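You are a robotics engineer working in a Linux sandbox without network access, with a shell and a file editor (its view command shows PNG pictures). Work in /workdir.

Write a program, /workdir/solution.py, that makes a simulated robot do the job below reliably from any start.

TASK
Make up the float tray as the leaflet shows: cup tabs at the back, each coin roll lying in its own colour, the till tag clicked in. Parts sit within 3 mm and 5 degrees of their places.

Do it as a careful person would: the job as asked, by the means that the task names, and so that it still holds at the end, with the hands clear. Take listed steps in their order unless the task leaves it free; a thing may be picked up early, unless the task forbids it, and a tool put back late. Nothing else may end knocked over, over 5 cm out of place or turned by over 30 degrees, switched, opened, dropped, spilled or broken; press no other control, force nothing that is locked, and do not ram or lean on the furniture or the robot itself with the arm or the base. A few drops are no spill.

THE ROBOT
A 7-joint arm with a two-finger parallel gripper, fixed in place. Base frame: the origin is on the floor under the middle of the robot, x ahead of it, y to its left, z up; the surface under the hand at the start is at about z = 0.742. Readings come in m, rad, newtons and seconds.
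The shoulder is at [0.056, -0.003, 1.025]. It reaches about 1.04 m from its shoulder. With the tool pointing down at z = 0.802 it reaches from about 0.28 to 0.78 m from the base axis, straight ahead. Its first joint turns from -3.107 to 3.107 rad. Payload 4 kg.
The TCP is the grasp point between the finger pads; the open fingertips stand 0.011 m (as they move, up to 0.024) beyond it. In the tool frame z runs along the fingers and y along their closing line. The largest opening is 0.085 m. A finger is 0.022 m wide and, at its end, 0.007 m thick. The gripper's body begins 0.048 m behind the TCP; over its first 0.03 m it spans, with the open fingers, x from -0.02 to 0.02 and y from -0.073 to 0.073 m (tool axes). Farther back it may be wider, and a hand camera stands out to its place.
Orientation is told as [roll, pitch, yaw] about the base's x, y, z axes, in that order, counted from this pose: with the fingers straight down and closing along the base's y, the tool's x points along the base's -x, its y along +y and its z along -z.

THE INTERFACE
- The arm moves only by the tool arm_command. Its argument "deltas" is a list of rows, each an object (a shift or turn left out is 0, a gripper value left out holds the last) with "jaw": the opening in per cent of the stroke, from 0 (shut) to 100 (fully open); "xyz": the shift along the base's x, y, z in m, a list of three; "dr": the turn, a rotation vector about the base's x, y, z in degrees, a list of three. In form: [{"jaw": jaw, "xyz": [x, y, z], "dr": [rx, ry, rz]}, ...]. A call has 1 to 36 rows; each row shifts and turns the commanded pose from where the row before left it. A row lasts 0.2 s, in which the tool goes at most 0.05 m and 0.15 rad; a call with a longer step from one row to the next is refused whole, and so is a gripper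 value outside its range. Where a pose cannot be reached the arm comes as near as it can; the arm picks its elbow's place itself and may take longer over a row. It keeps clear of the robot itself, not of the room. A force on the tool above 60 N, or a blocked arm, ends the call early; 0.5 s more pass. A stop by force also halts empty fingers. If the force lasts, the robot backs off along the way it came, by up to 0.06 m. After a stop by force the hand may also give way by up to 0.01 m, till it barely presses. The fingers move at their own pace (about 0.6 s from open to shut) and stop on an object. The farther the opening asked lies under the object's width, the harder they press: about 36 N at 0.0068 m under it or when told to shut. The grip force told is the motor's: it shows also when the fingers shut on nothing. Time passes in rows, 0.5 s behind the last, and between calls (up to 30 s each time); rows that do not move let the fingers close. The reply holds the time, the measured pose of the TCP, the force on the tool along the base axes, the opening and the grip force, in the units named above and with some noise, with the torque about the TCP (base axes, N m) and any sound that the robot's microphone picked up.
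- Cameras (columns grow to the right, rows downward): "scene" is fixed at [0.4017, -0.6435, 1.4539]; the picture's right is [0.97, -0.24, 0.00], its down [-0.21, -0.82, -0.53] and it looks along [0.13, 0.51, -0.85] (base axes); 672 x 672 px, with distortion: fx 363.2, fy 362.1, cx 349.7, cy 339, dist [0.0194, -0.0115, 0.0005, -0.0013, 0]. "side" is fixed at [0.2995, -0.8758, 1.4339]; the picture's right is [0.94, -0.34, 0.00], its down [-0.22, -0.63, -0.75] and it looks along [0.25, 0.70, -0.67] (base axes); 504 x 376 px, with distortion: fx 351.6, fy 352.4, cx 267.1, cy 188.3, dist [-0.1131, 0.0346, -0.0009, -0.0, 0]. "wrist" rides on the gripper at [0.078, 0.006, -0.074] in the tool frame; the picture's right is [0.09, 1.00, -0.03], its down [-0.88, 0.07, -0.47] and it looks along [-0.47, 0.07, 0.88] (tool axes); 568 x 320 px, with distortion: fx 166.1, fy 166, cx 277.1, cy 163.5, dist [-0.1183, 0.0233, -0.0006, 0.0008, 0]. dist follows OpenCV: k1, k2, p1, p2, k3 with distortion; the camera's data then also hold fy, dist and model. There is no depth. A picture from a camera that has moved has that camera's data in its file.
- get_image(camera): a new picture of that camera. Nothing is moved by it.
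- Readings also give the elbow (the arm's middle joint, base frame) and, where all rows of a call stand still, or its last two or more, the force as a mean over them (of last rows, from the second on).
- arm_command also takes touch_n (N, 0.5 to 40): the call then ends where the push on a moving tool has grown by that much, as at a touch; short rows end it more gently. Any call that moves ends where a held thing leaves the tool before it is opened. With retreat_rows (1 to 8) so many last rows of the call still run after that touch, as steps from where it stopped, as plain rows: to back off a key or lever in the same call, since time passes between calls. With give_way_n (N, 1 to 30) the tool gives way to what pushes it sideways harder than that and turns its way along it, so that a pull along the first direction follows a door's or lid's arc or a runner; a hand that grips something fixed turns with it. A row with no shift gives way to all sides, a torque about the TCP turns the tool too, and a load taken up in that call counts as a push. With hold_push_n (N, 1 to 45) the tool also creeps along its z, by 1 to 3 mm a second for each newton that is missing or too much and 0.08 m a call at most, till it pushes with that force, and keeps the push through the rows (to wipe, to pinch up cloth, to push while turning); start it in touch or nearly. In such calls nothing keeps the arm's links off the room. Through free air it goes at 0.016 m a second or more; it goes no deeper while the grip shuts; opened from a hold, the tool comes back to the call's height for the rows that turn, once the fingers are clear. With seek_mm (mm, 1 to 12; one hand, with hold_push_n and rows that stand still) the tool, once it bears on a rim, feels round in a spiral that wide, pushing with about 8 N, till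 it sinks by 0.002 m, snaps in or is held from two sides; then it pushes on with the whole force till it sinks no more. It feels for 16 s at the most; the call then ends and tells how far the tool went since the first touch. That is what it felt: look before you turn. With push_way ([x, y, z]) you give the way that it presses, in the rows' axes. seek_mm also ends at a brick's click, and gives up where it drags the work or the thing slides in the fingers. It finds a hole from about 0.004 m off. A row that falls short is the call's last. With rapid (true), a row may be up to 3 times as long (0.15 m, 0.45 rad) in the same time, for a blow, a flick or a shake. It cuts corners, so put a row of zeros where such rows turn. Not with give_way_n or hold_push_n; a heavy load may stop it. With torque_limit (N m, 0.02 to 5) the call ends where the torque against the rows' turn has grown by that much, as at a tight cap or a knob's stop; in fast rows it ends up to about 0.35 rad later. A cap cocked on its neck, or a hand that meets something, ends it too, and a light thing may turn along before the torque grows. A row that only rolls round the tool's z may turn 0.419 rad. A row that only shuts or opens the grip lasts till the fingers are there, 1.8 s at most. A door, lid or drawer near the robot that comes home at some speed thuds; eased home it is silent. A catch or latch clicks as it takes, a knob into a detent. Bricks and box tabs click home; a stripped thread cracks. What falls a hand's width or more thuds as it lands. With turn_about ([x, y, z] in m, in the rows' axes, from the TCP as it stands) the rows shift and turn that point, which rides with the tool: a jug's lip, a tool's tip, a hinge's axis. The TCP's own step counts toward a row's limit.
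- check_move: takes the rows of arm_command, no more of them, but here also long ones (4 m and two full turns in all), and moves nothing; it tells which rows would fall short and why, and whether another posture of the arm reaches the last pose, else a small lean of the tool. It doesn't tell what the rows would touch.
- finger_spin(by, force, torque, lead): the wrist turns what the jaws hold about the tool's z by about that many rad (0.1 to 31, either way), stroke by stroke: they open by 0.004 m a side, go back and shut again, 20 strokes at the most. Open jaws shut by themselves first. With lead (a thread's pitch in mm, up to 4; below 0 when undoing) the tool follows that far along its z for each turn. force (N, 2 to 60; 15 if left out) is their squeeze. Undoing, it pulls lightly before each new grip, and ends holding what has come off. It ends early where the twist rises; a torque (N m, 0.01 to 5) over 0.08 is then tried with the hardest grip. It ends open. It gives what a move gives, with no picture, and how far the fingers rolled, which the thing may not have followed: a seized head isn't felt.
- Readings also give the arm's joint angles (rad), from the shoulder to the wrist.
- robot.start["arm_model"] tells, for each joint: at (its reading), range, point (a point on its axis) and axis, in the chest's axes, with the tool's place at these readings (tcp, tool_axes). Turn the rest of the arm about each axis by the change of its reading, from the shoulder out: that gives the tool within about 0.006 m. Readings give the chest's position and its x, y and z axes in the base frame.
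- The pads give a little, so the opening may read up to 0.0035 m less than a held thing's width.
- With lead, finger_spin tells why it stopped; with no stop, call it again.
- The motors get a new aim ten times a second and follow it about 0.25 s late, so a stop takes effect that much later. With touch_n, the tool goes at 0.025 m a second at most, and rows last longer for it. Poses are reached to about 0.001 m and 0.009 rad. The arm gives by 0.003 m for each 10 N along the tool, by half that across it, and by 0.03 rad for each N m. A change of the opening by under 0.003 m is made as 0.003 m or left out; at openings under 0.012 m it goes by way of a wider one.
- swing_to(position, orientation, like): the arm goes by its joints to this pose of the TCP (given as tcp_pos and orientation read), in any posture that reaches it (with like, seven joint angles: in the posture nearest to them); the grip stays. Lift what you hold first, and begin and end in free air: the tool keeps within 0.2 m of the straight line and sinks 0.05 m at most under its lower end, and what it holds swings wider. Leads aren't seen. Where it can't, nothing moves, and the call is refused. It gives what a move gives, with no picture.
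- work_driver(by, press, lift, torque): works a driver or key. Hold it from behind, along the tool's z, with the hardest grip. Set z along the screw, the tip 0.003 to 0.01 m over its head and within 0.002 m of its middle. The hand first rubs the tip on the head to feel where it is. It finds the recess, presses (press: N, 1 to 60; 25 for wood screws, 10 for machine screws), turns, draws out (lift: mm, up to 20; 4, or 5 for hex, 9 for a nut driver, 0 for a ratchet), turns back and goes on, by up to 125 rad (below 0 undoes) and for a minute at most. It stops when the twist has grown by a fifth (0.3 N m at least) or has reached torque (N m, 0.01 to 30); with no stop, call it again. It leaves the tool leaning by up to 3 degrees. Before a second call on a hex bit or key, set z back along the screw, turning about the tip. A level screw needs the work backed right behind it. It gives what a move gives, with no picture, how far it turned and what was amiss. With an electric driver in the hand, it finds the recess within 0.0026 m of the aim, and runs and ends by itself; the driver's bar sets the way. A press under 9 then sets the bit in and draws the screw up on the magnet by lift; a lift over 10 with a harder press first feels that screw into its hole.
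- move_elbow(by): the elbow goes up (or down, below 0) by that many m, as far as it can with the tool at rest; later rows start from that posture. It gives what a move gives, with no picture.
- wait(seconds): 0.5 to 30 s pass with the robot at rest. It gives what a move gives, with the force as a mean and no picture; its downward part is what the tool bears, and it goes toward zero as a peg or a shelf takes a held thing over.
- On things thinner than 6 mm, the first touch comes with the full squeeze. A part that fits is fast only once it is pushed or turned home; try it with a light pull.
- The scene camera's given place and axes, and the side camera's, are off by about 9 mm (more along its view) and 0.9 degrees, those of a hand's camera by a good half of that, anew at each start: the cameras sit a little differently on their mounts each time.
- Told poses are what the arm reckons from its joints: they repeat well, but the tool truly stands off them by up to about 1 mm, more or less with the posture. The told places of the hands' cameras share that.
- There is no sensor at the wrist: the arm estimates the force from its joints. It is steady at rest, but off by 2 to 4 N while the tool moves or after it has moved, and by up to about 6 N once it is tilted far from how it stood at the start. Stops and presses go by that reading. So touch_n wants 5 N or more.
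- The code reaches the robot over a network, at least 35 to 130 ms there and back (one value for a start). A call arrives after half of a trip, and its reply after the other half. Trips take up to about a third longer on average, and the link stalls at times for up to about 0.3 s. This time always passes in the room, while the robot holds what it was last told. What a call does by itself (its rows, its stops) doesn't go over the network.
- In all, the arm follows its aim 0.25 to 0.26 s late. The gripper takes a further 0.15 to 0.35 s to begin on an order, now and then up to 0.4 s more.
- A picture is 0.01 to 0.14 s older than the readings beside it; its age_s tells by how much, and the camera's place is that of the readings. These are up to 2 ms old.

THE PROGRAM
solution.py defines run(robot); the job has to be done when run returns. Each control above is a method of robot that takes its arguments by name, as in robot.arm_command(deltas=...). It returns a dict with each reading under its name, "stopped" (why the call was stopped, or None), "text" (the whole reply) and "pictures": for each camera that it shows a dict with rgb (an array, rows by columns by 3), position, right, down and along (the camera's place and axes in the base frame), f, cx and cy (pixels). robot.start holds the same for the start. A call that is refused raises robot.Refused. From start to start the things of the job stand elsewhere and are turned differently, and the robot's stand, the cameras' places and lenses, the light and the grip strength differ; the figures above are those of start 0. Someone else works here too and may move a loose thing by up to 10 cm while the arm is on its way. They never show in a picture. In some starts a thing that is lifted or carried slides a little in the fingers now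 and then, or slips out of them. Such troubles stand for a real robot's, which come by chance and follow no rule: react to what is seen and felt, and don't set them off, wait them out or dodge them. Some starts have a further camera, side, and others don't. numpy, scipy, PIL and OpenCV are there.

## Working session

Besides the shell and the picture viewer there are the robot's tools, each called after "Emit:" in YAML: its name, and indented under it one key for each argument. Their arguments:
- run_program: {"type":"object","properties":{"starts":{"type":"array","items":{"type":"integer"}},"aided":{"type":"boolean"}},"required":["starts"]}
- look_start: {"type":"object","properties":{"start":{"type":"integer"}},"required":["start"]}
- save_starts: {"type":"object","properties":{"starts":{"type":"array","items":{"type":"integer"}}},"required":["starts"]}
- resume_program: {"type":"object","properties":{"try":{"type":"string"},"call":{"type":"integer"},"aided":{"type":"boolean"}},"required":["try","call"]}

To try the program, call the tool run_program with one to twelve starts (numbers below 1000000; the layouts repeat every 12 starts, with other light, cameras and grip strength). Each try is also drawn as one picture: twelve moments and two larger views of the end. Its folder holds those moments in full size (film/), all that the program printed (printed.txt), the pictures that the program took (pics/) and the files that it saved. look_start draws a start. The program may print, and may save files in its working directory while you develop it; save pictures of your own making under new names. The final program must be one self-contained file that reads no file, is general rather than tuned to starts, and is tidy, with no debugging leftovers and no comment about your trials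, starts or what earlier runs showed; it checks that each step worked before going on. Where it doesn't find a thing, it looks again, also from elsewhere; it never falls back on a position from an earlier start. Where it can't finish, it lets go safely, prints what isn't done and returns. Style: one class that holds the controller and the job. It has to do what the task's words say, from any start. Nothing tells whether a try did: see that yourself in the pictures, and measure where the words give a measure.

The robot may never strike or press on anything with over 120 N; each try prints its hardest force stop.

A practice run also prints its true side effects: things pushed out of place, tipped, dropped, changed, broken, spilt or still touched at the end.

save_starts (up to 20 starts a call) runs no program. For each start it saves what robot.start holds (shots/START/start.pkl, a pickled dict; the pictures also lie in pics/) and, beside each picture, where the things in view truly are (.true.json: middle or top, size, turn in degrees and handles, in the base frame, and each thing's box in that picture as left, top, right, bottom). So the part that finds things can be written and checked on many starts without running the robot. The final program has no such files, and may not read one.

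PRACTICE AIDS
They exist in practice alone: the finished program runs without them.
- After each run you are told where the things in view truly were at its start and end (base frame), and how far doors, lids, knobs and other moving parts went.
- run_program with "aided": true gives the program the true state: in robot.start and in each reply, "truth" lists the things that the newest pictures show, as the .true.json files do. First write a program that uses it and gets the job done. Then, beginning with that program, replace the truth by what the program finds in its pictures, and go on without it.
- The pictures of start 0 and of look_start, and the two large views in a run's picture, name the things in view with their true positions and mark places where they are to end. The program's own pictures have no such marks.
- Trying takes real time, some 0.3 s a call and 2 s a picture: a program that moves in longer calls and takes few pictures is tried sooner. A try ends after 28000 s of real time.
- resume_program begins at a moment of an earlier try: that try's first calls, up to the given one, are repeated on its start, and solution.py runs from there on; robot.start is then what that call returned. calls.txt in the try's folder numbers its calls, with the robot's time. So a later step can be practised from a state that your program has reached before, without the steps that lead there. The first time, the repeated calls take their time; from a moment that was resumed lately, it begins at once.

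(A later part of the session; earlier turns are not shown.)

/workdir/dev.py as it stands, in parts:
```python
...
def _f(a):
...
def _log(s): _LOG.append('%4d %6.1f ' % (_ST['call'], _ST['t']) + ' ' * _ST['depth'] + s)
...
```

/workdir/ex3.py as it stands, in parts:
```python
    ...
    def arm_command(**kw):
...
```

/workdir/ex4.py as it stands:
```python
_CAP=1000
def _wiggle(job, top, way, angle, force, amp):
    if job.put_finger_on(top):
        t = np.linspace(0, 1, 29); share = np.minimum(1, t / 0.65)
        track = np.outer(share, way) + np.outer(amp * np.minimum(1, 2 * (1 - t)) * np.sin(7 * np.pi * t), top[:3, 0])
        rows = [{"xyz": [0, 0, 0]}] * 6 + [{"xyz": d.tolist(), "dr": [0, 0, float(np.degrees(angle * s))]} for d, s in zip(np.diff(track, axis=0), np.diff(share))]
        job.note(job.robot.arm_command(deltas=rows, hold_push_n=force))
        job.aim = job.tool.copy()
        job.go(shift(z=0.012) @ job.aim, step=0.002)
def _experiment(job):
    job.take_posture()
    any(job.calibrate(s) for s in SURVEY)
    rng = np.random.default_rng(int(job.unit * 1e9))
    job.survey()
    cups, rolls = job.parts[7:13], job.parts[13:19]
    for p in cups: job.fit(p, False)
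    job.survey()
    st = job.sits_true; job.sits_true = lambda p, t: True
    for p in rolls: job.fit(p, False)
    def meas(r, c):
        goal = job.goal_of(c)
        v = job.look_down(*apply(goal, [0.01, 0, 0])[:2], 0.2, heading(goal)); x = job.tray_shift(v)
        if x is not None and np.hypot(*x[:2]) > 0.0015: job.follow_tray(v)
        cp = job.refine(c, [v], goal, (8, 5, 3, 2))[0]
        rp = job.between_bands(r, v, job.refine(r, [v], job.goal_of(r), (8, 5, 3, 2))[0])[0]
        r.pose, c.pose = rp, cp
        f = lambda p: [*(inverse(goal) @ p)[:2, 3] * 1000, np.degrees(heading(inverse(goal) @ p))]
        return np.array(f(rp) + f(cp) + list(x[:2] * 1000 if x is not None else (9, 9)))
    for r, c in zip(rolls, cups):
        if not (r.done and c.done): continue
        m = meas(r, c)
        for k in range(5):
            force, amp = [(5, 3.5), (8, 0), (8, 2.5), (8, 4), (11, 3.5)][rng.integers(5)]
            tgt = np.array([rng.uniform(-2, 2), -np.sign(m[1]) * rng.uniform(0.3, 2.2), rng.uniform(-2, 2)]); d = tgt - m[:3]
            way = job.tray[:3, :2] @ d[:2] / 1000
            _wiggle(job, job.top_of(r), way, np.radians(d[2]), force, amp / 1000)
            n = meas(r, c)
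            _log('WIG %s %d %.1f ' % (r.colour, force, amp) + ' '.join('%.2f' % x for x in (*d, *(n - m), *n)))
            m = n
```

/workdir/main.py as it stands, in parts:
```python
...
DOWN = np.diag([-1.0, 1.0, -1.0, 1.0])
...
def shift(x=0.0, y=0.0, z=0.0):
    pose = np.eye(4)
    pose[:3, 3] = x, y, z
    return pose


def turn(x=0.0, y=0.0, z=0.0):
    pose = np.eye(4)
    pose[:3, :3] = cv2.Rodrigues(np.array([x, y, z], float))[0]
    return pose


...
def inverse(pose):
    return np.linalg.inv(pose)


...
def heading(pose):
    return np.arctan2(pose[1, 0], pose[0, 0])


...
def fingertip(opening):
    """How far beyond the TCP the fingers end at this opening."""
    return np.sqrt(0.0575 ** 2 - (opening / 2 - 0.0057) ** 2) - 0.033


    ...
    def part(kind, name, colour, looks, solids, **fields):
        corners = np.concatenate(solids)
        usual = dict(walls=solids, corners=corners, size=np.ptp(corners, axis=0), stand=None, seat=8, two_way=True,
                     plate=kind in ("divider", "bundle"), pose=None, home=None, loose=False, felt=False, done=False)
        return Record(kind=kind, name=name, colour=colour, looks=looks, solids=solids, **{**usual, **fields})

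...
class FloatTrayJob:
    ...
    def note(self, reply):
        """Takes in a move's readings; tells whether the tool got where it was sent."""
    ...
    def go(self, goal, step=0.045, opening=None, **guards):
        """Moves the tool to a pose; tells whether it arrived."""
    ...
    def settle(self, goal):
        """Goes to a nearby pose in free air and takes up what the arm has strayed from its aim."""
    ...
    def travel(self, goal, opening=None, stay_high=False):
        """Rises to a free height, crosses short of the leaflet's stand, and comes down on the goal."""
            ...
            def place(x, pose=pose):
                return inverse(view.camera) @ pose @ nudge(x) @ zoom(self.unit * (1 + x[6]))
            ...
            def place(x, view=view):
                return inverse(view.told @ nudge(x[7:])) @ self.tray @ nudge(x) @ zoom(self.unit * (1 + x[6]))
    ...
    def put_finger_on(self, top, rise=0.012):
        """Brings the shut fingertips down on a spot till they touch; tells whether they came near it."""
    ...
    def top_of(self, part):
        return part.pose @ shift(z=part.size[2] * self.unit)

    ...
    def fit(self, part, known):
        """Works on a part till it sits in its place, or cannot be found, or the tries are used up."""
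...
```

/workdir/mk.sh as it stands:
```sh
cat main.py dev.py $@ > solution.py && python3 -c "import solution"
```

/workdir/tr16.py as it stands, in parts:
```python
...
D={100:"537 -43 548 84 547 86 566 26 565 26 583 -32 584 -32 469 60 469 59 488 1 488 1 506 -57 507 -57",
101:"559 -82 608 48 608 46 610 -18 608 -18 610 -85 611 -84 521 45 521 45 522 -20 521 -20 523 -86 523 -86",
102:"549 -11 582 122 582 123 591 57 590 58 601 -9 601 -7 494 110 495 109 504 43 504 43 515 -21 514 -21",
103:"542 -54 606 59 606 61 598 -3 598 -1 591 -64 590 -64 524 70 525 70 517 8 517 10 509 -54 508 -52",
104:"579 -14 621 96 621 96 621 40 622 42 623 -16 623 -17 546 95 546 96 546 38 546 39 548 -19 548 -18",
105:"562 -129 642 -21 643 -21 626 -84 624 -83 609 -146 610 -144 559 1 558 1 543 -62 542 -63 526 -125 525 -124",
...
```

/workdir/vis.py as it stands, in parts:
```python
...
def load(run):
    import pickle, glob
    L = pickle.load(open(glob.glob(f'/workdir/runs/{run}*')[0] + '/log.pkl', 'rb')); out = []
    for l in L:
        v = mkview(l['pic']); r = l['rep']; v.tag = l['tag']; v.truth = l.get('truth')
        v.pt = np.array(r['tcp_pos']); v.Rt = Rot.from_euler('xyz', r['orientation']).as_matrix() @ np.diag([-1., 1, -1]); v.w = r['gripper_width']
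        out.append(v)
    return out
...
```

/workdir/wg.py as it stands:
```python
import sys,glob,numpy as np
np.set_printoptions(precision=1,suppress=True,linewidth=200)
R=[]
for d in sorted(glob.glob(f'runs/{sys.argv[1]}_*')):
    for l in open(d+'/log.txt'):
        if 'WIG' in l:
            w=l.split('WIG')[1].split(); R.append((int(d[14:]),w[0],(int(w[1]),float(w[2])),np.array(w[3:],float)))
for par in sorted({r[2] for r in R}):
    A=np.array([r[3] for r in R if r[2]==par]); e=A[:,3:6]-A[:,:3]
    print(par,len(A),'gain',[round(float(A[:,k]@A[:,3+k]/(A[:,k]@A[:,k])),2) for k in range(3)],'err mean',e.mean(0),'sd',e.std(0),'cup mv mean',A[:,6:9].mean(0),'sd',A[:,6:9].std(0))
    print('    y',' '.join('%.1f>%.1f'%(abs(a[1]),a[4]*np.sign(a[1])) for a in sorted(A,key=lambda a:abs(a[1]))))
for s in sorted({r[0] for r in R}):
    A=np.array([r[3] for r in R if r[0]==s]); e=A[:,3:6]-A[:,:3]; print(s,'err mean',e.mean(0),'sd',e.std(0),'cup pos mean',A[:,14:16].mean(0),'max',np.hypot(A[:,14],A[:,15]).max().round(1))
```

View /workdir/v/m.png

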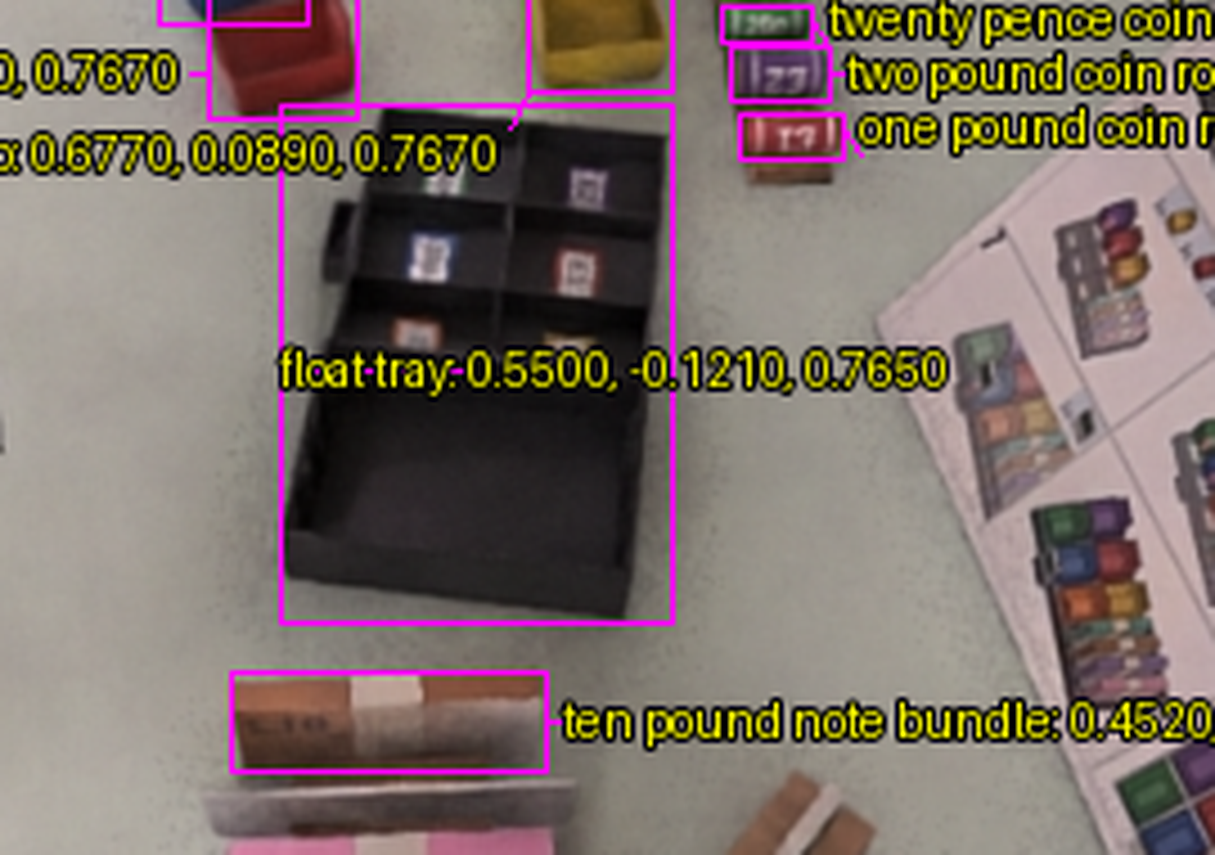

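```bash
cd /workdir && cat >> tr16.py <<'E'
np.set_printoptions(precision=1,suppress=True,linewidth=200); E=[]
for s,t in D.items():
    S=pickle.load(open(f'runs/016_start{s}/state.pkl','rb')); st=pickle.loads(S[max(S)]); s0=pickle.loads(S[min(S)])
    P=np.array(t.split(),float).reshape(-1,2); u=st['unit']*1000; T=st['tray']; R=T[:2,:2]
    o=P[0]+R[:,0]*7.5*u; C,L=P[1::2],P[2::2]; M=np.array([p['pose'][:2,3]*1000 for p in st['ps'][7:19]])
    ec,el=(C-M[:6])@R,(L-M[6:])@R; E.append(np.r_[ec,el])
    print(s,'tray',(o-T[:2,3]*1000)@R,'tray0',(o-s0['tray'][:2,3]*1000)@R,'dyaw %.2f'%np.degrees(heading(T)-heading(s0['tray'])),'cups',ec.mean(0),ec.std(0),'rolls',el.mean(0),el.std(0),'roll v',el[:,1])
E=np.array(E); print(E.mean(0).T); print(E.std(0).T)
E
python3 tr16.py | tail -16; grep -h CAL runs/016*/log.txt | sed 's/.*unit/unit/'
```

```text
100 tray [ 1.6 -0.6] tray0 [-1.8  1.1] dyaw -0.03 cups [1.8 0.2] [0.8 0.7] rolls [1.4 0.2] [0.5 0.5] roll v [ 0.8  0.1 -0.9  0.2  0.2  0.5]
101 tray [ 0.8 -1.3] tray0 [-0.1 -0.6] dyaw 0.09 cups [ 1.1 -0.4] [0.7 0.3] rolls [ 0.7 -0.3] [0.4 0.2] roll v [-0.4 -0.4 -0.2 -0.5  0.3 -0.3]
102 tray [ 0.3 -0.3] tray0 [-0.  -0.7] dyaw 0.06 cups [0.4 0.1] [0.3 0.3] rolls [0.2 0.1] [0.5 0.3] roll v [-0.4  0.6  0.2 -0.1  0.2  0. ]
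103 tray [ 0.2 -0.2] tray0 [0.1 0.3] dyaw 0.11 cups [0.6 0.3] [0.6 0.7] rolls [0.4 0.8] [0.6 0.3] roll v [1.  0.7 0.6 1.  1.1 0.3]
104 tray [-0.1 -0.4] tray0 [-0.7 -0.2] dyaw 0.03 cups [0.  0.1] [0.3 0.4] rolls [-0.1  0.1] [0.4 0.6] roll v [-0.3  0.6 -0.3  0.9  0.5 -0.6]
105 tray [ 1.4 -0.7] tray0 [ 0.7 -1. ] dyaw 0.02 cups [1.4 0.2] [0.5 0.8] rolls [0.9 0.4] [0.5 0.4] roll v [ 0.5  0.9  0.2  1.  -0.1  0.1]
106 tray [0.3 0.1] tray0 [-0.2  0. ] dyaw 0.04 cups [0.6 0.6] [0.8 0.5] rolls [0.6 0.8] [0.3 0.5] roll v [1.1 1.5 0.1 0.8 0.8 0.3]
107 tray [ 0.5 -1.1] tray0 [ 0.1 -0.7] dyaw 0.12 cups [ 0.6 -0.8] [0.4 0.4] rolls [-0.2 -0.5] [0.2 0.4] roll v [-0.5 -0.6 -0.2 -0.4 -0.  -1.2]
108 tray [ 1.3 -0.3] tray0 [ 0.3 -0.3] dyaw 0.15 cups [1.  0.8] [0.5 0.4] rolls [0.4 1.4] [0.4 0.5] roll v [1.4 2.4 0.9 1.2 1.4 0.8]
109 tray [1.2 1. ] tray0 [ 1.1 -0.3] dyaw 0.11 cups [1.1 1.2] [0.1 0.7] rolls [1.2 0.8] [0.6 0.3] roll v [1.1 0.7 0.2 0.8 1.3 0.7]
110 tray [-0.1  0.6] tray0 [-0.4  0.1] dyaw 0.00 cups [0.3 0.4] [0.7 0.6] rolls [-0.3  0.3] [0.4 0.5] roll v [ 0.1  1.3 -0.1  0.5  0.3  0. ]
111 tray [0.1 0.5] tray0 [-0.1  0.7] dyaw -0.02 cups [0.4 0.8] [0.2 0.6] rolls [-0.1  0.6] [0.3 0.3] roll v [0.7 0.2 0.2 0.7 1.2 0.6]
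[[ 1.   1.   0.8  0.8  0.6  0.4  0.6  0.2  0.5  0.6  0.2  0.5]
 [ 0.4  0.1  0.2  0.8  0.5 -0.3  0.4  0.7  0.1  0.5  0.6  0.1]]
[[0.8 1.  0.6 0.5 0.5 0.7 0.9 0.5 0.8 0.6 0.5 0.7]
 [0.7 0.7 0.9 0.5 0.8 0.4 0.7 0.8 0.4 0.5 0.5 0.6]]
unit 0.9812 mount <-1.4 -0.9 4.6|-0.1 -0.1 0.3> f 158
unit 1.0661 mount <2.1 -3.4 6.6|-0.6 0.1 -0.3> f 170
unit 1.0716 mount <4.5 -0.9 0.8|0.0 0.0 -0.2> f 156
unit 1.0063 mount <-2.1 7.4 -3.2|-0.2 -0.3 -0.0> f 175
unit 0.9209 mount <3.5 1.0 -5.4|0.2 0.0 0.3> f 182
unit 1.0441 mount <-3.4 5.2 -1.8|0.0 -0.2 0.3> f 198
unit 1.0495 mount <-1.3 0.1 4.4|-0.2 -0.4 0.2> f 145
unit 1.0474 mount <-1.9 2.6 -4.6|0.2 -0.3 0.1> f 142
unit 1.0138 mount <-0.5 -4.9 -6.3|0.0 -0.6 0.0> f 190
unit 0.9845 mount <-1.0 0.5 11.7|-0.6 -0.5 0.2> f 187
unit 1.0627 mount <-0.6 -0.7 1.0|0.2 0.4 0.3> f 144
unit 1.0724 mount <0.9 3.4 2.6|0.0 -0.5 0.2> f 174
```

```bash
cd /workdir && cat >> wg.py <<'E'
print()
for s in sorted({r[0] for r in R}):
    print(s,'y',' '.join('%s%.1f>%.1f(%.1f)'%(r[1][0],abs(a[1]),a[4]*np.sign(a[1]),a[7]*np.sign(a[1])) for r in R if r[0]==s and r[2][1]==0 for a in [r[3]]))
    print(s,'x',' '.join('%s%.1f>%.1f(%.1f)'%(r[1][0],a[0],a[3],a[6]) for r in R if r[0]==s and r[2][1]==0 for a in [r[3]]))
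    print(s,'X',' '.join('%s%.1f>%.1f(%.1f)'%(r[1][0],a[0],a[3],a[6]) for r in R if r[0]==s and r[2][0]==11 for a in [r[3]]))
E
python3 wg.py 017 | tail -18; python3 - <<'E'
import pickle
R=pickle.load(open('/workdir/runs/016_start111/rec.pkl','rb'))
import re
L=open('/workdir/runs/016_start111/log.txt').read().split('\n')
i=[k for k,l in enumerate(L) if ' place(purple roll' in l][0]
print('\n'.join(l[:150] for l in L[i-26:i+1] if '*' in l or 'lower_in' in l or 'pick' in l))
E
```

```text
0 y p2.0>1.7(0.2) r1.7>1.8(0.3) r2.4>0.9(-0.1) r2.1>1.4(0.2) r2.5>0.7(0.3) y4.2>-0.8(0.4) y1.9>0.5(0.1) g1.8>0.9(0.2) g2.6>1.0(-0.1) o2.3>0.8(0.5)
0 x p-2.7>-2.2(-0.1) r-0.5>0.7(0.6) r-1.4>-0.5(0.3) r0.9>1.3(0.1) r-0.0>-0.2(0.3) y-0.2>1.0(1.0) y0.5>0.6(0.6) g0.3>0.4(0.1) g-1.2>0.1(0.4) o-1.6>-0.7(-2.2)
0 X r-2.3>-2.2(0.3) y-2.4>-0.7(0.1) y-2.6>0.2(0.1) g1.2>1.9(0.2) o-1.1>-0.3(0.5)
1 y p2.7>0.1(0.1) p1.4>0.3(0.1) g1.9>0.4(-0.1) b2.8>0.1(-0.4) b3.4>0.2(0.3) o1.5>0.6(-0.2)
1 x p-2.9>-0.1(-0.1) p-3.7>-2.6(0.2) g-0.8>-1.1(-0.1) b0.2>0.5(0.1) b0.3>0.0(-0.1) o1.2>1.4(0.3)
1 X r0.1>0.5(0.0) r1.9>1.6(-0.0) g-3.0>-2.4(0.1) b-1.2>-0.4(-0.2) b2.0>2.4(-0.0) o-4.4>-5.0(-0.0)
2 y p2.9>0.7(0.1) r1.8>0.8(0.4) y2.8>2.0(0.2) y1.7>0.8(0.7) g2.5>1.9(0.3) b1.7>1.3(0.1) b2.6>1.6(0.1) o1.3>0.7(0.1)
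2 x p-1.2>1.2(0.5) r-1.3>-1.2(0.5) y-3.1>-1.6(-0.3) y0.4>1.6(0.6) g-2.3>-3.4(0.1) b-1.8>-0.7(0.8) b-0.4>-1.0(0.1) o-0.9>0.1(0.1)
2 X p-1.5>-2.4(-0.1) p0.0>0.6(-0.0) p-2.5>-0.6(-0.6) r-0.9>-1.0(-0.0) y-0.2>0.5(0.0) g0.6>2.0(0.3) g0.7>1.3(-0.0)
3 y y3.6>0.5(0.1) y2.0>0.3(0.0) b0.7>0.3(0.0) o1.3>0.6(-0.2)
3 x y-1.4>-0.0(-0.1) y-3.1>-0.7(-0.5) b-1.6>-0.2(-0.2) o1.1>1.8(1.0)
3 X r2.1>3.1(0.6) r-2.4>0.7(0.1) r-4.2>0.6(0.3) y-0.8>0.9(0.6) g-7.9>0.3(-0.2) b-0.4>1.7(0.5) o-4.4>-0.3(0.4)
110 y p2.3>1.5(0.4) p1.0>0.5(0.1) p2.2>1.1(0.4) b2.1>0.8(-0.0) b1.3>0.2(0.3) o3.0>1.2(0.1)
110 x p2.3>4.0(1.5) p1.3>2.5(0.7) p-0.8>-0.9(-0.8) b0.1>1.2(0.3) b1.1>2.0(1.9) o2.0>2.7(1.6)
110 X p-5.2>-4.7(-1.4) r-1.0>0.1(-2.4) r-0.9>-2.0(0.3) r2.4>1.9(-0.4) y-4.6>-1.8(-1.6) o-3.9>-3.4(-2.4)
111 y p1.6>-0.3(0.0) r10.1>7.8(0.2) r1.0>0.4(0.5) r2.0>1.4(0.4) g1.1>0.3(0.2) b2.0>0.4(0.5) o2.2>-0.7(0.2)
111 x p0.8>1.3(0.7) r1.6>1.2(0.5) r-5.4>-3.1(-0.3) r-4.6>-2.4(0.1) g-1.8>0.1(0.6) b-2.2>-1.0(-0.5) o0.9>0.9(0.7)
111 X y1.0>3.7(-0.0) y-4.9>-2.3(0.2) y-3.1>-1.0(0.4) g1.5>3.2(0.1) g-1.2>0.3(0.1) g-1.3>1.0(0.4) b-8.3>-3.4(-0.3) o0.7>0.8(1.1) o-1.4>0.9(0.4)
 367  657.1     * arm_c [15] p=[0.713, 0.2434, 0.8233] F=[-0.2, 1.1, 2.8] w=0.0397 g=0.1 
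 371  663.0     * arm_c [7] p=[0.7136, 0.2425, 0.793] F=[-1.0, 1.2, 2.6] w=0.0397 g=0.0 
 372  664.2     * arm_c [] p=[0.7137, 0.2427, 0.7935] F=[-0.5, 2.0, 2.9] w=0.0304 g=82.5 !! mean force: [-0.8, 1.61, 2.8]
 373  665.6    pick(purple roll {entry=<0.0 0.0 34.9|0.0 0.0 180.0> final=<0.0 0.0 34.9|0.0 0.0 180.0> held=<0.0 -0.0 34.9|0.0 0.0 180.0> width=0.0304
 379  675.9      * arm_c [7] p=[0.6078, 0.1358, 0.8162] F=[0.4, 2.0, -0.3] w=0.0304 g=82.6 
 381  677.4      * arm_c [7] p=[0.6078, 0.1354, 0.8095] F=[0.4, 2.0, -0.5] w=0.0304 g=82.6 
 381  677.4     lower_in(purple roll 0.03861 <0.0 0.0 0.0|0.0 0.0 0.0>) -> 0.0001907 
 382  679.1      * arm_c [] p=[0.6082, 0.1355, 0.8092] F=[-0.4, 0.2, 0.3] w=0.0319 g=0.1 !! mean force: [0.01, 0.95, -0.13]
```

```bash
cd /workdir && python3 - <<'E'
s=open('ex4.py').read()
i=s.index('def _wiggle'); j=s.index('def _experiment')
s=s[:i]+'''def _wiggle(job, part, way, angle, force, frac):
    D = part.size[2] * job.unit; opening = max(0.013, frac * D)
    top = part.pose @ shift(z=(D + np.sqrt(D * D - opening ** 2)) / 2)
    tips = min((top @ turn(z=side) @ DOWN for side in (0, np.pi)), key=wrist_twist)
    tool = tips @ shift(z=-fingertip(opening))
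    if not job.travel(shift(z=0.02) @ tool, opening=opening): return False
    job.settle(shift(z=0.012) @ tool)
    job.go(shift(z=-0.004) @ tool, step=0.001, touch_n=5)
    _log('TOUCH %s' % _f(inverse(tool) @ job.tool))
    n = int(np.linalg.norm(way) / 0.0007) + 2
    rows = [{"xyz": (way / n).tolist(), "dr": [0, 0, float(np.degrees(angle / n))]}] * n + [{"xyz": [0, 0, 0]}]
    if force > 3: job.note(job.robot.arm_command(deltas=[{"xyz": [0, 0, 0]}] * 5 + rows, hold_push_n=force))
    else: job.note(job.robot.arm_command(deltas=[{"xyz": [0, 0, -force / 3000]}] * 3 + rows, touch_n=30))
    _log('END %s' % _f(inverse(shift(*way) @ tool) @ job.tool))
    job.aim = job.tool.copy()
    job.go(shift(z=0.012) @ job.aim, step=0.002)
    return True
'''+s[j:]
s=s.replace("[(5, 3.5), (8, 0), (8, 2.5), (8, 4), (11, 3.5)][rng.integers(5)]","[(6, .7), (10, .7), (2, .7), (6, .8), (2, .8), (10, .8)][rng.integers(6)]")
s=s.replace("            _wiggle(job, job.top_of(r), way, np.radians(d[2]), force, amp / 1000)\n","            if not _wiggle(job, r, way, np.radians(d[2]), force, amp): continue\n")
s=s.replace("    for p in cups: job.fit(p, False)\n","    for p in [job.parts[0], job.parts[3]] + cups: job.fit(p, False)\n")
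open('ex5.py','w').write(s)
E
sh mk.sh ex5.py; grep -B3 "put_finger_on.*False" runs/017_start3/log.txt | cut -c1-250 | head -5;  grep -c "put_finger_on.*False" runs/01[67]*/log.txt | grep -v ':0'; python3 - <<'E'
import pickle
R=pickle.load(open('/workdir/runs/017_start3/rec.pkl','rb'))
for k in range(326,331):
    n,kw,r=R[k]; print(k,n,len(kw.get('deltas',[])),r.get('tcp_pos'),r.get('orientation'),r['stopped'])
E
```

```text
 328  601.0 refine(purple roll [v328] <608.1 136.0 757.3|-0.0 -0.0 4.2> [8 5 3 2]) -> [<614.6 138.6 757.3|-0.0 -0.0 3.1> 0.6207] 
 328  601.0 between_bands(purple roll v328 <614.6 138.6 757.3|-0.0 -0.0 3.1>) -> [<618.5 138.8 757.3|-0.0 -0.0 3.1> 0.3682] 
 328  601.0 WIG purple 5 3.5 -1.54 -2.78 2.80 9.60 0.73 0.87 -0.03 -0.19 -0.14 9.02 9.01 10.51 2.13 -1.04 -0.14 -0.02 -0.28 9.00 9.00
 329  603.3 put_finger_on(<618.5 138.8 787.7|-0.0 -0.0 3.1>) -> False 
--
runs/016_start110/log.txt:3
runs/017_start0/log.txt:1
runs/017_start1/log.txt:1
runs/017_start2/log.txt:2
runs/017_start3/log.txt:2
326 arm_command 5 [0.6082, 0.1342, 0.8645] [-0.002, 0.002, -3.053] None
327 arm_command 7 [0.5641, 0.1337, 0.8642] [0.0, 0.297, -3.065] None
328 get_image 0 None None None
329 arm_command 7 [0.6183, 0.1383, 0.8634] [0.005, -0.007, -3.088] None
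330 arm_command 5 [0.6183, 0.138, 0.8683] [0.005, -0.005, -3.088] None
```

Emit:
run_program:
  starts: [0,1,3,8,110,111]
  aided: true

```text
start 0: the program ran to its end; ended at 1223 s after 677 calls; force stops 0; side effects: none; picture: runs/018_start0/film.png
truly, at the start (base frame, m): float tray middle [0.55, -0.121, 0.765], turned -111.0 degrees; two pound coin cup middle [0.704, 0.3, 0.767], turned 92.0 degrees; two pound coin roll middle [0.774, 0.026, 0.765], turned -100.0 degrees; one pound coin cup middle [0.485, 0.114, 0.767], turned -83.0 degrees; one pound coin roll middle [0.764, -0.021, 0.762], turned -100.0 degrees; fifty pence coin cup middle [0.677, 0.089, 0.767], turned 86.0 degrees; fifty pence coin roll middle [0.805, 0.215, 0.764], turned 80.0 degrees; twenty pence coin cup middle [0.691, 0.171, 0.767], turned -91.0 degrees; twenty pence coin roll middle [0.781, 0.074, 0.761], turned 80.0 degrees; ten pence coin cup middle [0.47, 0.209, 0.767], turned -71.0 degrees; ten pence coin roll middle [0.797, 0.167, 0.762], turned -100.0 degrees; two pence coin cup middle [0.531, 0.343, 0.767], turned -113.0 degrees; two pence coin roll middle [0.79, 0.12, 0.763], turned -100.0 degrees; five pound note bundle middle [0.425, -0.487, 0.783], turned -11.0 degrees; ten pound note bundle middle [0.452, -0.346, 0.785], turned -11.0 degrees; twenty pound note bundle middle [0.412, -0.557, 0.787], turned -11.0 degrees
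truly, at the end (base frame, m): float tray middle [0.55, -0.121, 0.765], turned -111.0 degrees; two pound coin cup middle [0.641, -0.026, 0.773], turned -112.0 degrees; two pound coin roll middle [0.638, -0.024, 0.766], turned -112.0 degrees; one pound coin cup middle [0.618, -0.084, 0.773], turned -111.0 degrees; one pound coin roll middle [0.615, -0.082, 0.763], turned -112.0 degrees; fifty pence coin cup middle [0.594, -0.143, 0.773], turned -111.0 degrees; fifty pence coin roll middle [0.595, -0.145, 0.765], turned 71.0 degrees; twenty pence coin cup middle [0.561, 0.005, 0.773], turned -110.0 degrees; twenty pence coin roll middle [0.563, 0.007, 0.762], turned 70.0 degrees; ten pence coin cup middle [0.539, -0.055, 0.773], turned -111.0 degrees; ten pence coin roll middle [0.539, -0.053, 0.763], turned -111.0 degrees; two pence coin cup middle [0.517, -0.113, 0.773], turned -111.0 degrees; two pence coin roll middle [0.514, -0.11, 0.764], turned -111.0 degrees; five pound note bundle middle [0.54, -0.172, 0.78], turned -21.0 degrees; ten pound note bundle middle [0.452, -0.346, 0.785], turned -11.0 degrees; twenty pound note bundle middle [0.412, -0.557, 0.787], turned -11.0 degrees

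start 1: the program ran to its end; ended at 1222 s after 670 calls; force stops 0; side effects: none; picture: runs/018_start1/film.png
truly, at the start (base frame, m): float tray middle [0.527, -0.038, 0.757], turned -100.0 degrees; two pound coin cup middle [0.368, 0.407, 0.759], turned -80.0 degrees; two pound coin roll middle [0.69, 0.385, 0.757], turned 91.0 degrees; one pound coin cup middle [0.588, 0.156, 0.759], turned 91.0 degrees; one pound coin roll middle [0.7, 0.143, 0.755], turned -89.0 degrees; fifty pence coin cup middle [0.457, 0.176, 0.759], turned 112.0 degrees; fifty pence coin roll middle [0.691, 0.288, 0.757], turned 91.0 degrees; twenty pence coin cup middle [0.363, 0.301, 0.759], turned 91.0 degrees; twenty pence coin roll middle [0.692, 0.239, 0.754], turned 91.0 degrees; ten pence coin cup middle [0.56, 0.324, 0.759], turned -92.0 degrees; ten pence coin roll middle [0.691, 0.336, 0.755], turned 91.0 degrees; two pence coin cup middle [0.592, 0.412, 0.759], turned 96.0 degrees; two pence coin roll middle [0.693, 0.192, 0.756], turned 91.0 degrees; five pound note bundle middle [0.506, -0.364, 0.775], turned -9.0 degrees; ten pound note bundle middle [0.528, -0.228, 0.777], turned -9.0 degrees; twenty pound note bundle middle [0.495, -0.432, 0.779], turned -9.0 degrees
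truly, at the end (base frame, m): float tray middle [0.527, -0.038, 0.757], turned -100.0 degrees; two pound coin cup middle [0.594, 0.068, 0.764], turned -100.0 degrees; two pound coin roll middle [0.592, 0.069, 0.757], turned 79.0 degrees; one pound coin cup middle [0.583, 0.009, 0.764], turned -100.0 degrees; one pound coin roll middle [0.583, 0.008, 0.755], turned -100.0 degrees; fifty pence coin cup middle [0.573, -0.05, 0.764], turned -100.0 degrees; fifty pence coin roll middle [0.574, -0.051, 0.757], turned 82.0 degrees; twenty pence coin cup middle [0.514, 0.082, 0.764], turned -100.0 degrees; twenty pence coin roll middle [0.515, 0.082, 0.754], turned 82.0 degrees; ten pence coin cup middle [0.505, 0.023, 0.764], turned -100.0 degrees; ten pence coin roll middle [0.505, 0.024, 0.755], turned 79.0 degrees; two pence coin cup middle [0.494, -0.036, 0.764], turned -100.0 degrees; two pence coin roll middle [0.492, -0.038, 0.756], turned 81.0 degrees; five pound note bundle middle [0.526, -0.087, 0.772], turned -10.0 degrees; ten pound note bundle middle [0.528, -0.228, 0.777], turned -9.0 degrees; twenty pound note bundle middle [0.495, -0.432, 0.779], turned -9.0 degrees

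start 3: the program ran to its end; ended at 1283 s after 668 calls; force stops 0; side effects: none; picture: runs/018_start3/film.png
truly, at the start (base frame, m): float tray middle [0.566, 0.005, 0.774], turned -86.0 degrees; two pound coin cup middle [0.68, 0.433, 0.776], turned 65.0 degrees; two pound coin roll middle [0.714, 0.243, 0.774], turned -83.0 degrees; one pound coin cup middle [0.45, 0.307, 0.776], turned 104.0 degrees; one pound coin roll middle [0.73, 0.104, 0.77], turned -83.0 degrees; fifty pence coin cup middle [0.587, 0.313, 0.776], turned 77.0 degrees; fifty pence coin roll middle [0.703, 0.336, 0.773], turned -83.0 degrees; twenty pence coin cup middle [0.394, 0.396, 0.776], turned -111.0 degrees; twenty pence coin roll middle [0.719, 0.197, 0.769], turned -84.0 degrees; ten pence coin cup middle [0.613, 0.221, 0.776], turned -85.0 degrees; ten pence coin roll middle [0.708, 0.29, 0.771], turned -83.0 degrees; two pence coin cup middle [0.485, 0.226, 0.776], turned 107.0 degrees; two pence coin roll middle [0.724, 0.15, 0.772], turned -83.0 degrees; five pound note bundle middle [0.474, -0.365, 0.793], turned 0.0 degrees; ten pound note bundle middle [0.474, -0.215, 0.795], turned 0.0 degrees; twenty pound note bundle middle [0.474, -0.44, 0.797], turned 0.0 degrees
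truly, at the end (base frame, m): float tray middle [0.566, 0.005, 0.774], turned -86.0 degrees; two pound coin cup middle [0.609, 0.137, 0.782], turned -85.0 degrees; two pound coin roll middle [0.608, 0.137, 0.774], turned -85.0 degrees; one pound coin cup middle [0.614, 0.07, 0.782], turned -86.0 degrees; one pound coin roll middle [0.611, 0.07, 0.771], turned -85.0 degrees; fifty pence coin cup middle [0.618, 0.003, 0.782], turned -86.0 degrees; fifty pence coin roll middle [0.618, 0.004, 0.773], turned -87.0 degrees; twenty pence coin cup middle [0.521, 0.13, 0.782], turned -85.0 degrees; twenty pence coin roll middle [0.519, 0.13, 0.77], turned -85.0 degrees; ten pence coin cup middle [0.526, 0.063, 0.782], turned -86.0 degrees; ten pence coin roll middle [0.525, 0.064, 0.772], turned -85.0 degrees; two pence coin cup middle [0.532, -0.003, 0.782], turned -86.0 degrees; two pence coin roll middle [0.532, -0.003, 0.773], turned -87.0 degrees; five pound note bundle middle [0.576, -0.048, 0.79], turned 6.0 degrees; ten pound note bundle middle [0.474, -0.215, 0.795], turned 0.0 degrees; twenty pound note bundle middle [0.474, -0.44, 0.797], turned 0.0 degrees

start 8: the program ran to its end; ended at 1311 s after 714 calls; force stops 0; side effects: none; picture: runs/018_start8/film.png
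truly, at the start (base frame, m): float tray middle [0.579, -0.014, 0.761], turned -88.0 degrees; two pound coin cup middle [0.372, 0.089, 0.763], turned -109.0 degrees; two pound coin roll middle [0.714, 0.377, 0.761], turned 90.0 degrees; one pound coin cup middle [0.39, 0.351, 0.763], turned -52.0 degrees; one pound coin roll middle [0.714, 0.267, 0.758], turned -90.0 degrees; fifty pence coin cup middle [0.574, 0.197, 0.763], turned 117.0 degrees; fifty pence coin roll middle [0.713, 0.43, 0.76], turned -90.0 degrees; twenty pence coin cup middle [0.367, 0.191, 0.763], turned -68.0 degrees; twenty pence coin roll middle [0.714, 0.322, 0.757], turned 90.0 degrees; ten pence coin cup middle [0.613, 0.304, 0.763], turned 97.0 degrees; ten pence coin roll middle [0.713, 0.484, 0.759], turned -90.0 degrees; two pence coin cup middle [0.602, 0.443, 0.763], turned -85.0 degrees; two pence coin roll middle [0.714, 0.213, 0.759], turned -90.0 degrees; five pound note bundle middle [0.455, -0.35, 0.777], turned -1.0 degrees; ten pound note bundle middle [0.457, -0.22, 0.779], turned -1.0 degrees; twenty pound note bundle middle [0.454, -0.415, 0.781], turned -1.0 degrees
truly, at the end (base frame, m): float tray middle [0.58, -0.014, 0.761], turned -88.0 degrees; two pound coin cup middle [0.621, 0.097, 0.768], turned -88.0 degrees; two pound coin roll middle [0.619, 0.097, 0.761], turned 93.0 degrees; one pound coin cup middle [0.621, 0.039, 0.768], turned -88.0 degrees; one pound coin roll middle [0.622, 0.044, 0.759], turned -88.0 degrees; fifty pence coin cup middle [0.624, -0.016, 0.768], turned -88.0 degrees; fifty pence coin roll middle [0.625, -0.016, 0.761], turned -89.0 degrees; twenty pence coin cup middle [0.546, 0.095, 0.768], turned -88.0 degrees; twenty pence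 coin roll middle [0.544, 0.097, 0.758], turned 93.0 degrees; ten pence coin cup middle [0.546, 0.038, 0.768], turned -88.0 degrees; ten pence coin roll middle [0.546, 0.04, 0.759], turned -90.0 degrees; two pence coin cup middle [0.548, -0.019, 0.768], turned -88.0 degrees; two pence coin roll middle [0.548, -0.023, 0.76], turned -88.0 degrees; five pound note bundle middle [0.588, -0.06, 0.775], turned 2.0 degrees; ten pound note bundle middle [0.458, -0.22, 0.779], turned -1.0 degrees; twenty pound note bundle middle [0.453, -0.414, 0.781], turned -1.0 degrees

start 110: the program ran to its end; ended at 1247 s after 678 calls; force stops 0; side effects: none; picture: runs/018_start110/film.png
truly, at the start (base frame, m): float tray middle [0.57, -0.156, 0.76], turned -105.0 degrees; two pound coin cup middle [0.705, 0.178, 0.762], turned -97.0 degrees; two pound coin roll middle [0.789, 0.119, 0.76], turned -102.0 degrees; one pound coin cup middle [0.662, 0.058, 0.762], turned -114.0 degrees; one pound coin roll middle [0.761, -0.021, 0.756], turned -102.0 degrees; fifty pence coin cup middle [0.557, 0.077, 0.762], turned -116.0 degrees; fifty pence coin roll middle [0.809, 0.212, 0.759], turned -102.0 degrees; twenty pence coin cup middle [0.536, 0.289, 0.762], turned -76.0 degrees; twenty pence coin roll middle [0.78, 0.073, 0.755], turned -102.0 degrees; ten pence coin cup middle [0.694, 0.275, 0.762], turned -95.0 degrees; ten pence coin roll middle [0.799, 0.166, 0.757], turned -102.0 degrees; two pence coin cup middle [0.468, 0.116, 0.762], turned -117.0 degrees; two pence coin roll middle [0.77, 0.026, 0.758], turned -102.0 degrees; five pound note bundle middle [0.476, -0.505, 0.779], turned -16.0 degrees; ten pound note bundle middle [0.517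, -0.361, 0.781], turned -16.0 degrees; twenty pound note bundle middle [0.455, -0.577, 0.783], turned -16.0 degrees
truly, at the end (base frame, m): float tray middle [0.57, -0.156, 0.76], turned -105.0 degrees; two pound coin cup middle [0.651, -0.046, 0.768], turned -105.0 degrees; two pound coin roll middle [0.651, -0.047, 0.76], turned -106.0 degrees; one pound coin cup middle [0.634, -0.111, 0.768], turned -105.0 degrees; one pound coin roll middle [0.634, -0.112, 0.757], turned -103.0 degrees; fifty pence coin cup middle [0.617, -0.173, 0.768], turned -106.0 degrees; fifty pence coin roll middle [0.617, -0.174, 0.76], turned -106.0 degrees; twenty pence coin cup middle [0.569, -0.023, 0.768], turned -104.0 degrees; twenty pence coin roll middle [0.569, -0.024, 0.756], turned -104.0 degrees; ten pence coin cup middle [0.551, -0.089, 0.768], turned -106.0 degrees; ten pence coin roll middle [0.552, -0.089, 0.758], turned -105.0 degrees; two pence coin cup middle [0.535, -0.151, 0.768], turned -105.0 degrees; two pence coin roll middle [0.533, -0.153, 0.759], turned -106.0 degrees; five pound note bundle middle [0.565, -0.21, 0.776], turned -16.0 degrees; ten pound note bundle middle [0.517, -0.361, 0.781], turned -16.0 degrees; twenty pound note bundle middle [0.455, -0.577, 0.783], turned -16.0 degrees

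start 111: the program ran to its end; ended at 1228 s after 661 calls; force stops 0; side effects: none; picture: runs/018_start111/film.png
truly, at the start (base frame, m): float tray middle [0.566, 0.005, 0.774], turned -86.0 degrees; two pound coin cup middle [0.68, 0.433, 0.776], turned 65.0 degrees; two pound coin roll middle [0.714, 0.243, 0.774], turned -83.0 degrees; one pound coin cup middle [0.45, 0.307, 0.776], turned 104.0 degrees; one pound coin roll middle [0.73, 0.104, 0.77], turned -83.0 degrees; fifty pence coin cup middle [0.587, 0.313, 0.776], turned 77.0 degrees; fifty pence coin roll middle [0.703, 0.336, 0.773], turned -83.0 degrees; twenty pence coin cup middle [0.394, 0.396, 0.776], turned -111.0 degrees; twenty pence coin roll middle [0.719, 0.197, 0.769], turned -84.0 degrees; ten pence coin cup middle [0.613, 0.221, 0.776], turned -85.0 degrees; ten pence coin roll middle [0.708, 0.29, 0.771], turned -83.0 degrees; two pence coin cup middle [0.485, 0.226, 0.776], turned 107.0 degrees; two pence coin roll middle [0.724, 0.15, 0.772], turned -83.0 degrees; five pound note bundle middle [0.474, -0.365, 0.793], turned 0.0 degrees; ten pound note bundle middle [0.474, -0.215, 0.795], turned 0.0 degrees; twenty pound note bundle middle [0.474, -0.44, 0.797], turned 0.0 degrees
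truly, at the end (base frame, m): float tray middle [0.566, 0.005, 0.774], turned -86.0 degrees; two pound coin cup middle [0.61, 0.136, 0.782], turned -86.0 degrees; two pound coin roll middle [0.606, 0.134, 0.774], turned -84.0 degrees; one pound coin cup middle [0.614, 0.069, 0.782], turned -86.0 degrees; one pound coin roll middle [0.614, 0.07, 0.771], turned -86.0 degrees; fifty pence coin cup middle [0.618, 0.004, 0.782], turned -86.0 degrees; fifty pence coin roll middle [0.616, 0.001, 0.773], turned -87.0 degrees; twenty pence coin cup middle [0.521, 0.129, 0.782], turned -86.0 degrees; twenty pence coin roll middle [0.52, 0.13, 0.77], turned -88.0 degrees; ten pence coin cup middle [0.526, 0.063, 0.782], turned -86.0 degrees; ten pence coin roll middle [0.525, 0.063, 0.772], turned -85.0 degrees; two pence coin cup middle [0.531, -0.003, 0.782], turned -86.0 degrees; two pence coin roll middle [0.528, -0.004, 0.773], turned -86.0 degrees; five pound note bundle middle [0.578, -0.047, 0.79], turned 4.0 degrees; ten pound note bundle middle [0.474, -0.215, 0.795], turned 0.0 degrees; twenty pound note bundle middle [0.474, -0.44, 0.797], turned 0.0 degrees
```

```bash
cd /workdir && python3 wg.py 018 | head -18; python3 - <<'E'
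import glob,re,numpy as np
for d in sorted(glob.glob('/workdir/runs/018_*')):
    T=[[float(x) for x in re.findall(r'-?\d+\.\d',l.split('TOUCH')[1])] for l in open(d+'/log.txt') if 'TOUCH' in l]
    E=[[float(x) for x in re.findall(r'-?\d+\.\d',l.split('END')[1])] for l in open(d+'/log.txt') if 'END' in l]
    print(d[-8:],np.mean(T,0)[:3].round(1),np.std(T,0)[:3].round(1),np.mean(E,0)[:3].round(1),np.std(E,0)[:3].round(1))
E
python3 - <<'E'
import pickle,numpy as np
R=pickle.load(open('/workdir/runs/017_start3/rec.pkl','rb'))
for k in range(323,331):
    n,kw,r=R[k]
    if 'deltas' in kw: print(k,np.sum([x.get('xyz',[0,0,0]) for x in kw['deltas']],0).round(4),r['tcp_pos'])
E
```

```text
(2, 0.7) 35 gain [0.96, 0.7, 0.79] err mean [-0.3  0.1 -0.2] sd [0.5 1.1 0.8] cup mv mean [0.1 0.  0. ] sd [0.7 0.7 0.4]
    y 0.9>-0.0 1.3>-0.1 1.4>0.5 1.4>0.9 1.4>0.8 1.5>1.0 1.7>0.8 1.7>2.1 1.8>2.1 1.8>1.8 1.9>1.1 1.9>1.5 2.1>-0.0 2.2>1.5 2.4>2.3 2.5>2.0 2.6>1.0 2.6>2.5 2.7>0.8 2.9>2.6 2.9>3.2 3.0>1.6 3.1>2.2 3.1>2.5 3.2>1.9 3.2>3.4 3.3>0.8 3.4>2.4 3.5>2.6 3.7>1.6 4.0>3.0 4.0>2.9 4.0>1.0 4.3>4.2 5.2>4.7
(2, 0.8) 35 gain [0.93, 0.65, 0.79] err mean [-0.2 -0.2  0.1] sd [0.7 1.3 0.7] cup mv mean [-0.  -0.1  0. ] sd [0.5 0.5 0.4]
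    y 0.9>-0.5 0.9>0.2 1.2>-0.2 1.2>0.3 1.4>0.2 1.6>1.0 1.6>0.1 1.7>0.9 1.9>2.0 1.9>-0.1 1.9>1.5 1.9>1.5 1.9>2.3 1.9>1.8 2.0>0.5 2.0>1.5 2.3>2.3 2.3>1.6 2.4>1.6 2.4>1.7 2.4>1.0 2.5>1.0 2.6>1.4 2.7>1.5 2.8>1.5 2.9>2.5 3.2>2.9 3.3>2.8 3.5>3.1 3.8>2.2 3.8>3.3 3.9>2.7 5.8>1.2 6.3>4.3 8.1>6.3
(6, 0.7) 29 gain [0.94, 0.66, 0.87] err mean [-0.2 -0.2 -0.1] sd [0.6 1.3 0.6] cup mv mean [-0.1 -0.2  0.1] sd [1.6 0.8 0.4]
    y 1.0>0.2 1.0>1.1 1.1>0.5 1.4>1.4 1.4>2.9 1.5>0.8 1.5>2.0 1.5>1.7 1.5>0.5 1.7>1.6 1.8>1.9 1.8>2.0 1.9>0.1 2.1>1.1 2.2>0.4 2.2>1.5 2.2>0.8 2.4>2.0 2.6>1.4 2.8>4.7 2.9>1.9 3.1>2.6 3.1>2.0 3.4>1.4 3.5>2.2 3.6>0.6 3.8>2.7 4.1>1.6 5.2>3.9
(6, 0.8) 20 gain [0.87, 0.68, 0.78] err mean [-0.5 -0.  -0.4] sd [0.6 1.1 1. ] cup mv mean [-0.  -0.1  0.2] sd [0.4 0.4 0.3]
    y 1.1>0.5 1.1>1.2 1.2>0.8 1.3>1.5 1.3>0.0 1.5>0.3 1.5>1.1 1.5>0.5 1.6>1.6 1.6>1.6 1.9>1.7 2.1>0.5 2.1>2.3 2.1>1.6 2.3>1.8 2.6>3.9 2.7>2.0 2.8>2.9 4.1>2.8 6.1>2.6
(10, 0.7) 30 gain [0.93, 0.89, 0.87] err mean [-0.4  0.5  0.1] sd [0.6 1.2 0.9] cup mv mean [ 0.4 -0.  -0.2] sd [1.2 0.8 0.4]
    y 0.4>-1.4 0.6>1.1 0.9>0.6 1.0>2.0 1.0>1.6 1.3>0.7 1.4>0.4 1.4>1.6 1.8>1.8 1.9>0.7 2.0>1.9 2.0>0.6 2.1>0.5 2.1>1.2 2.1>1.7 2.2>6.0 2.2>0.3 2.2>1.9 2.3>2.8 2.5>1.5 2.5>2.1 2.5>3.3 2.6>1.2 2.7>2.0 2.8>2.9 2.9>1.8 3.2>0.9 3.8>3.5 4.6>3.3 5.7>7.9
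(10, 0.8) 28 gain [1.19, 0.92, 1.04] err mean [-0.6 -0.1  0. ] sd [0.7 0.8 0.5] cup mv mean [-0.   0.1  0. ] sd [0.7 0.8 0.5]
    y 1.1>1.0 1.2>-0.6 1.2>0.1 1.3>1.8 1.3>0.0 1.3>1.2 1.4>0.5 1.5>1.1 1.6>1.4 1.6>3.2 1.7>1.7 1.7>0.9 1.8>0.9 1.9>2.7 2.1>2.2 2.1>1.4 2.4>2.6 2.6>3.0 2.6>4.3 2.7>2.8 2.7>3.5 2.8>3.0 2.8>2.0 3.0>2.4 3.2>3.0 3.2>3.2 3.5>2.4 4.2>3.0
0 err mean [-0.5 -0.4  0.1] sd [0.6 1.1 0.5] cup pos mean [ 0.2 -0.1] max 2.1
1 err mean [-0.5 -0.3 -0.1] sd [0.6 0.9 0.6] cup pos mean [ 0.  -0.3] max 2.4
3 err mean [-0.1  0.8  0.3] sd [0.7 1.2 0.6] cup pos mean [0.  0.4] max 4.4
8 err mean [-0.4  0.4 -0.4] sd [0.8 1.3 1.1] cup pos mean [-0.3  0.2] max 1.7
110 err mean [-0.2 -0.3 -0.2] sd [0.4 1.1 0.8] cup pos mean [-0.8  0.7] max 3.7
111 err mean [-0.2 -0.2 -0.1] sd [0.4 1.  0.5] cup pos mean [ 0.3 -0.2] max 1.5
8_start0 [ 0.4 -0.2  0.2] [0.3 0.3 0.5] [ 0.8 -0.1  0.7] [0.8 1.1 0.4]
8_start1 [ 0.2 -0.2  1.1] [0.4 0.4 0.4] [ 0.3 -0.2  1.5] [0.8 1.3 0.4]
start110 [ 0.2 -0.1  0.2] [0.4 0.4 0.8] [0.9 0.2 0.6] [1.  1.5 0.8]
start111 [ 0.3 -0.1  0.8] [0.3 0.3 0.4] [ 0.8 -0.1  1.1] [0.7 1.2 0.4]
8_start3 [0.3 0.1 0.2] [0.4 0.4 0.4] [ 0.6 -0.6  0.6] [0.8 1.1 0.4]
8_start8 [0.1 0.1 0.8] [0.4 0.5 1.2] [ 0.9 -0.1  1.5] [0.9 1.2 0.8]
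323 [ 0.     0.    -0.015] [0.6091, 0.1375, 0.8129]
324 [-0.0013 -0.0029  0.    ] [0.6089, 0.135, 0.8129]
325 [0.    0.    0.012] [0.6078, 0.1341, 0.822]
326 [0.     0.     0.0426] [0.6082, 0.1342, 0.8645]
327 [-0.0445 -0.0003  0.    ] [0.5641, 0.1337, 0.8642]
329 [0.0541 0.0041 0.    ] [0.6183, 0.1383, 0.8634]
330 [0.     0.     0.0041] [0.6183, 0.138, 0.8683]
```

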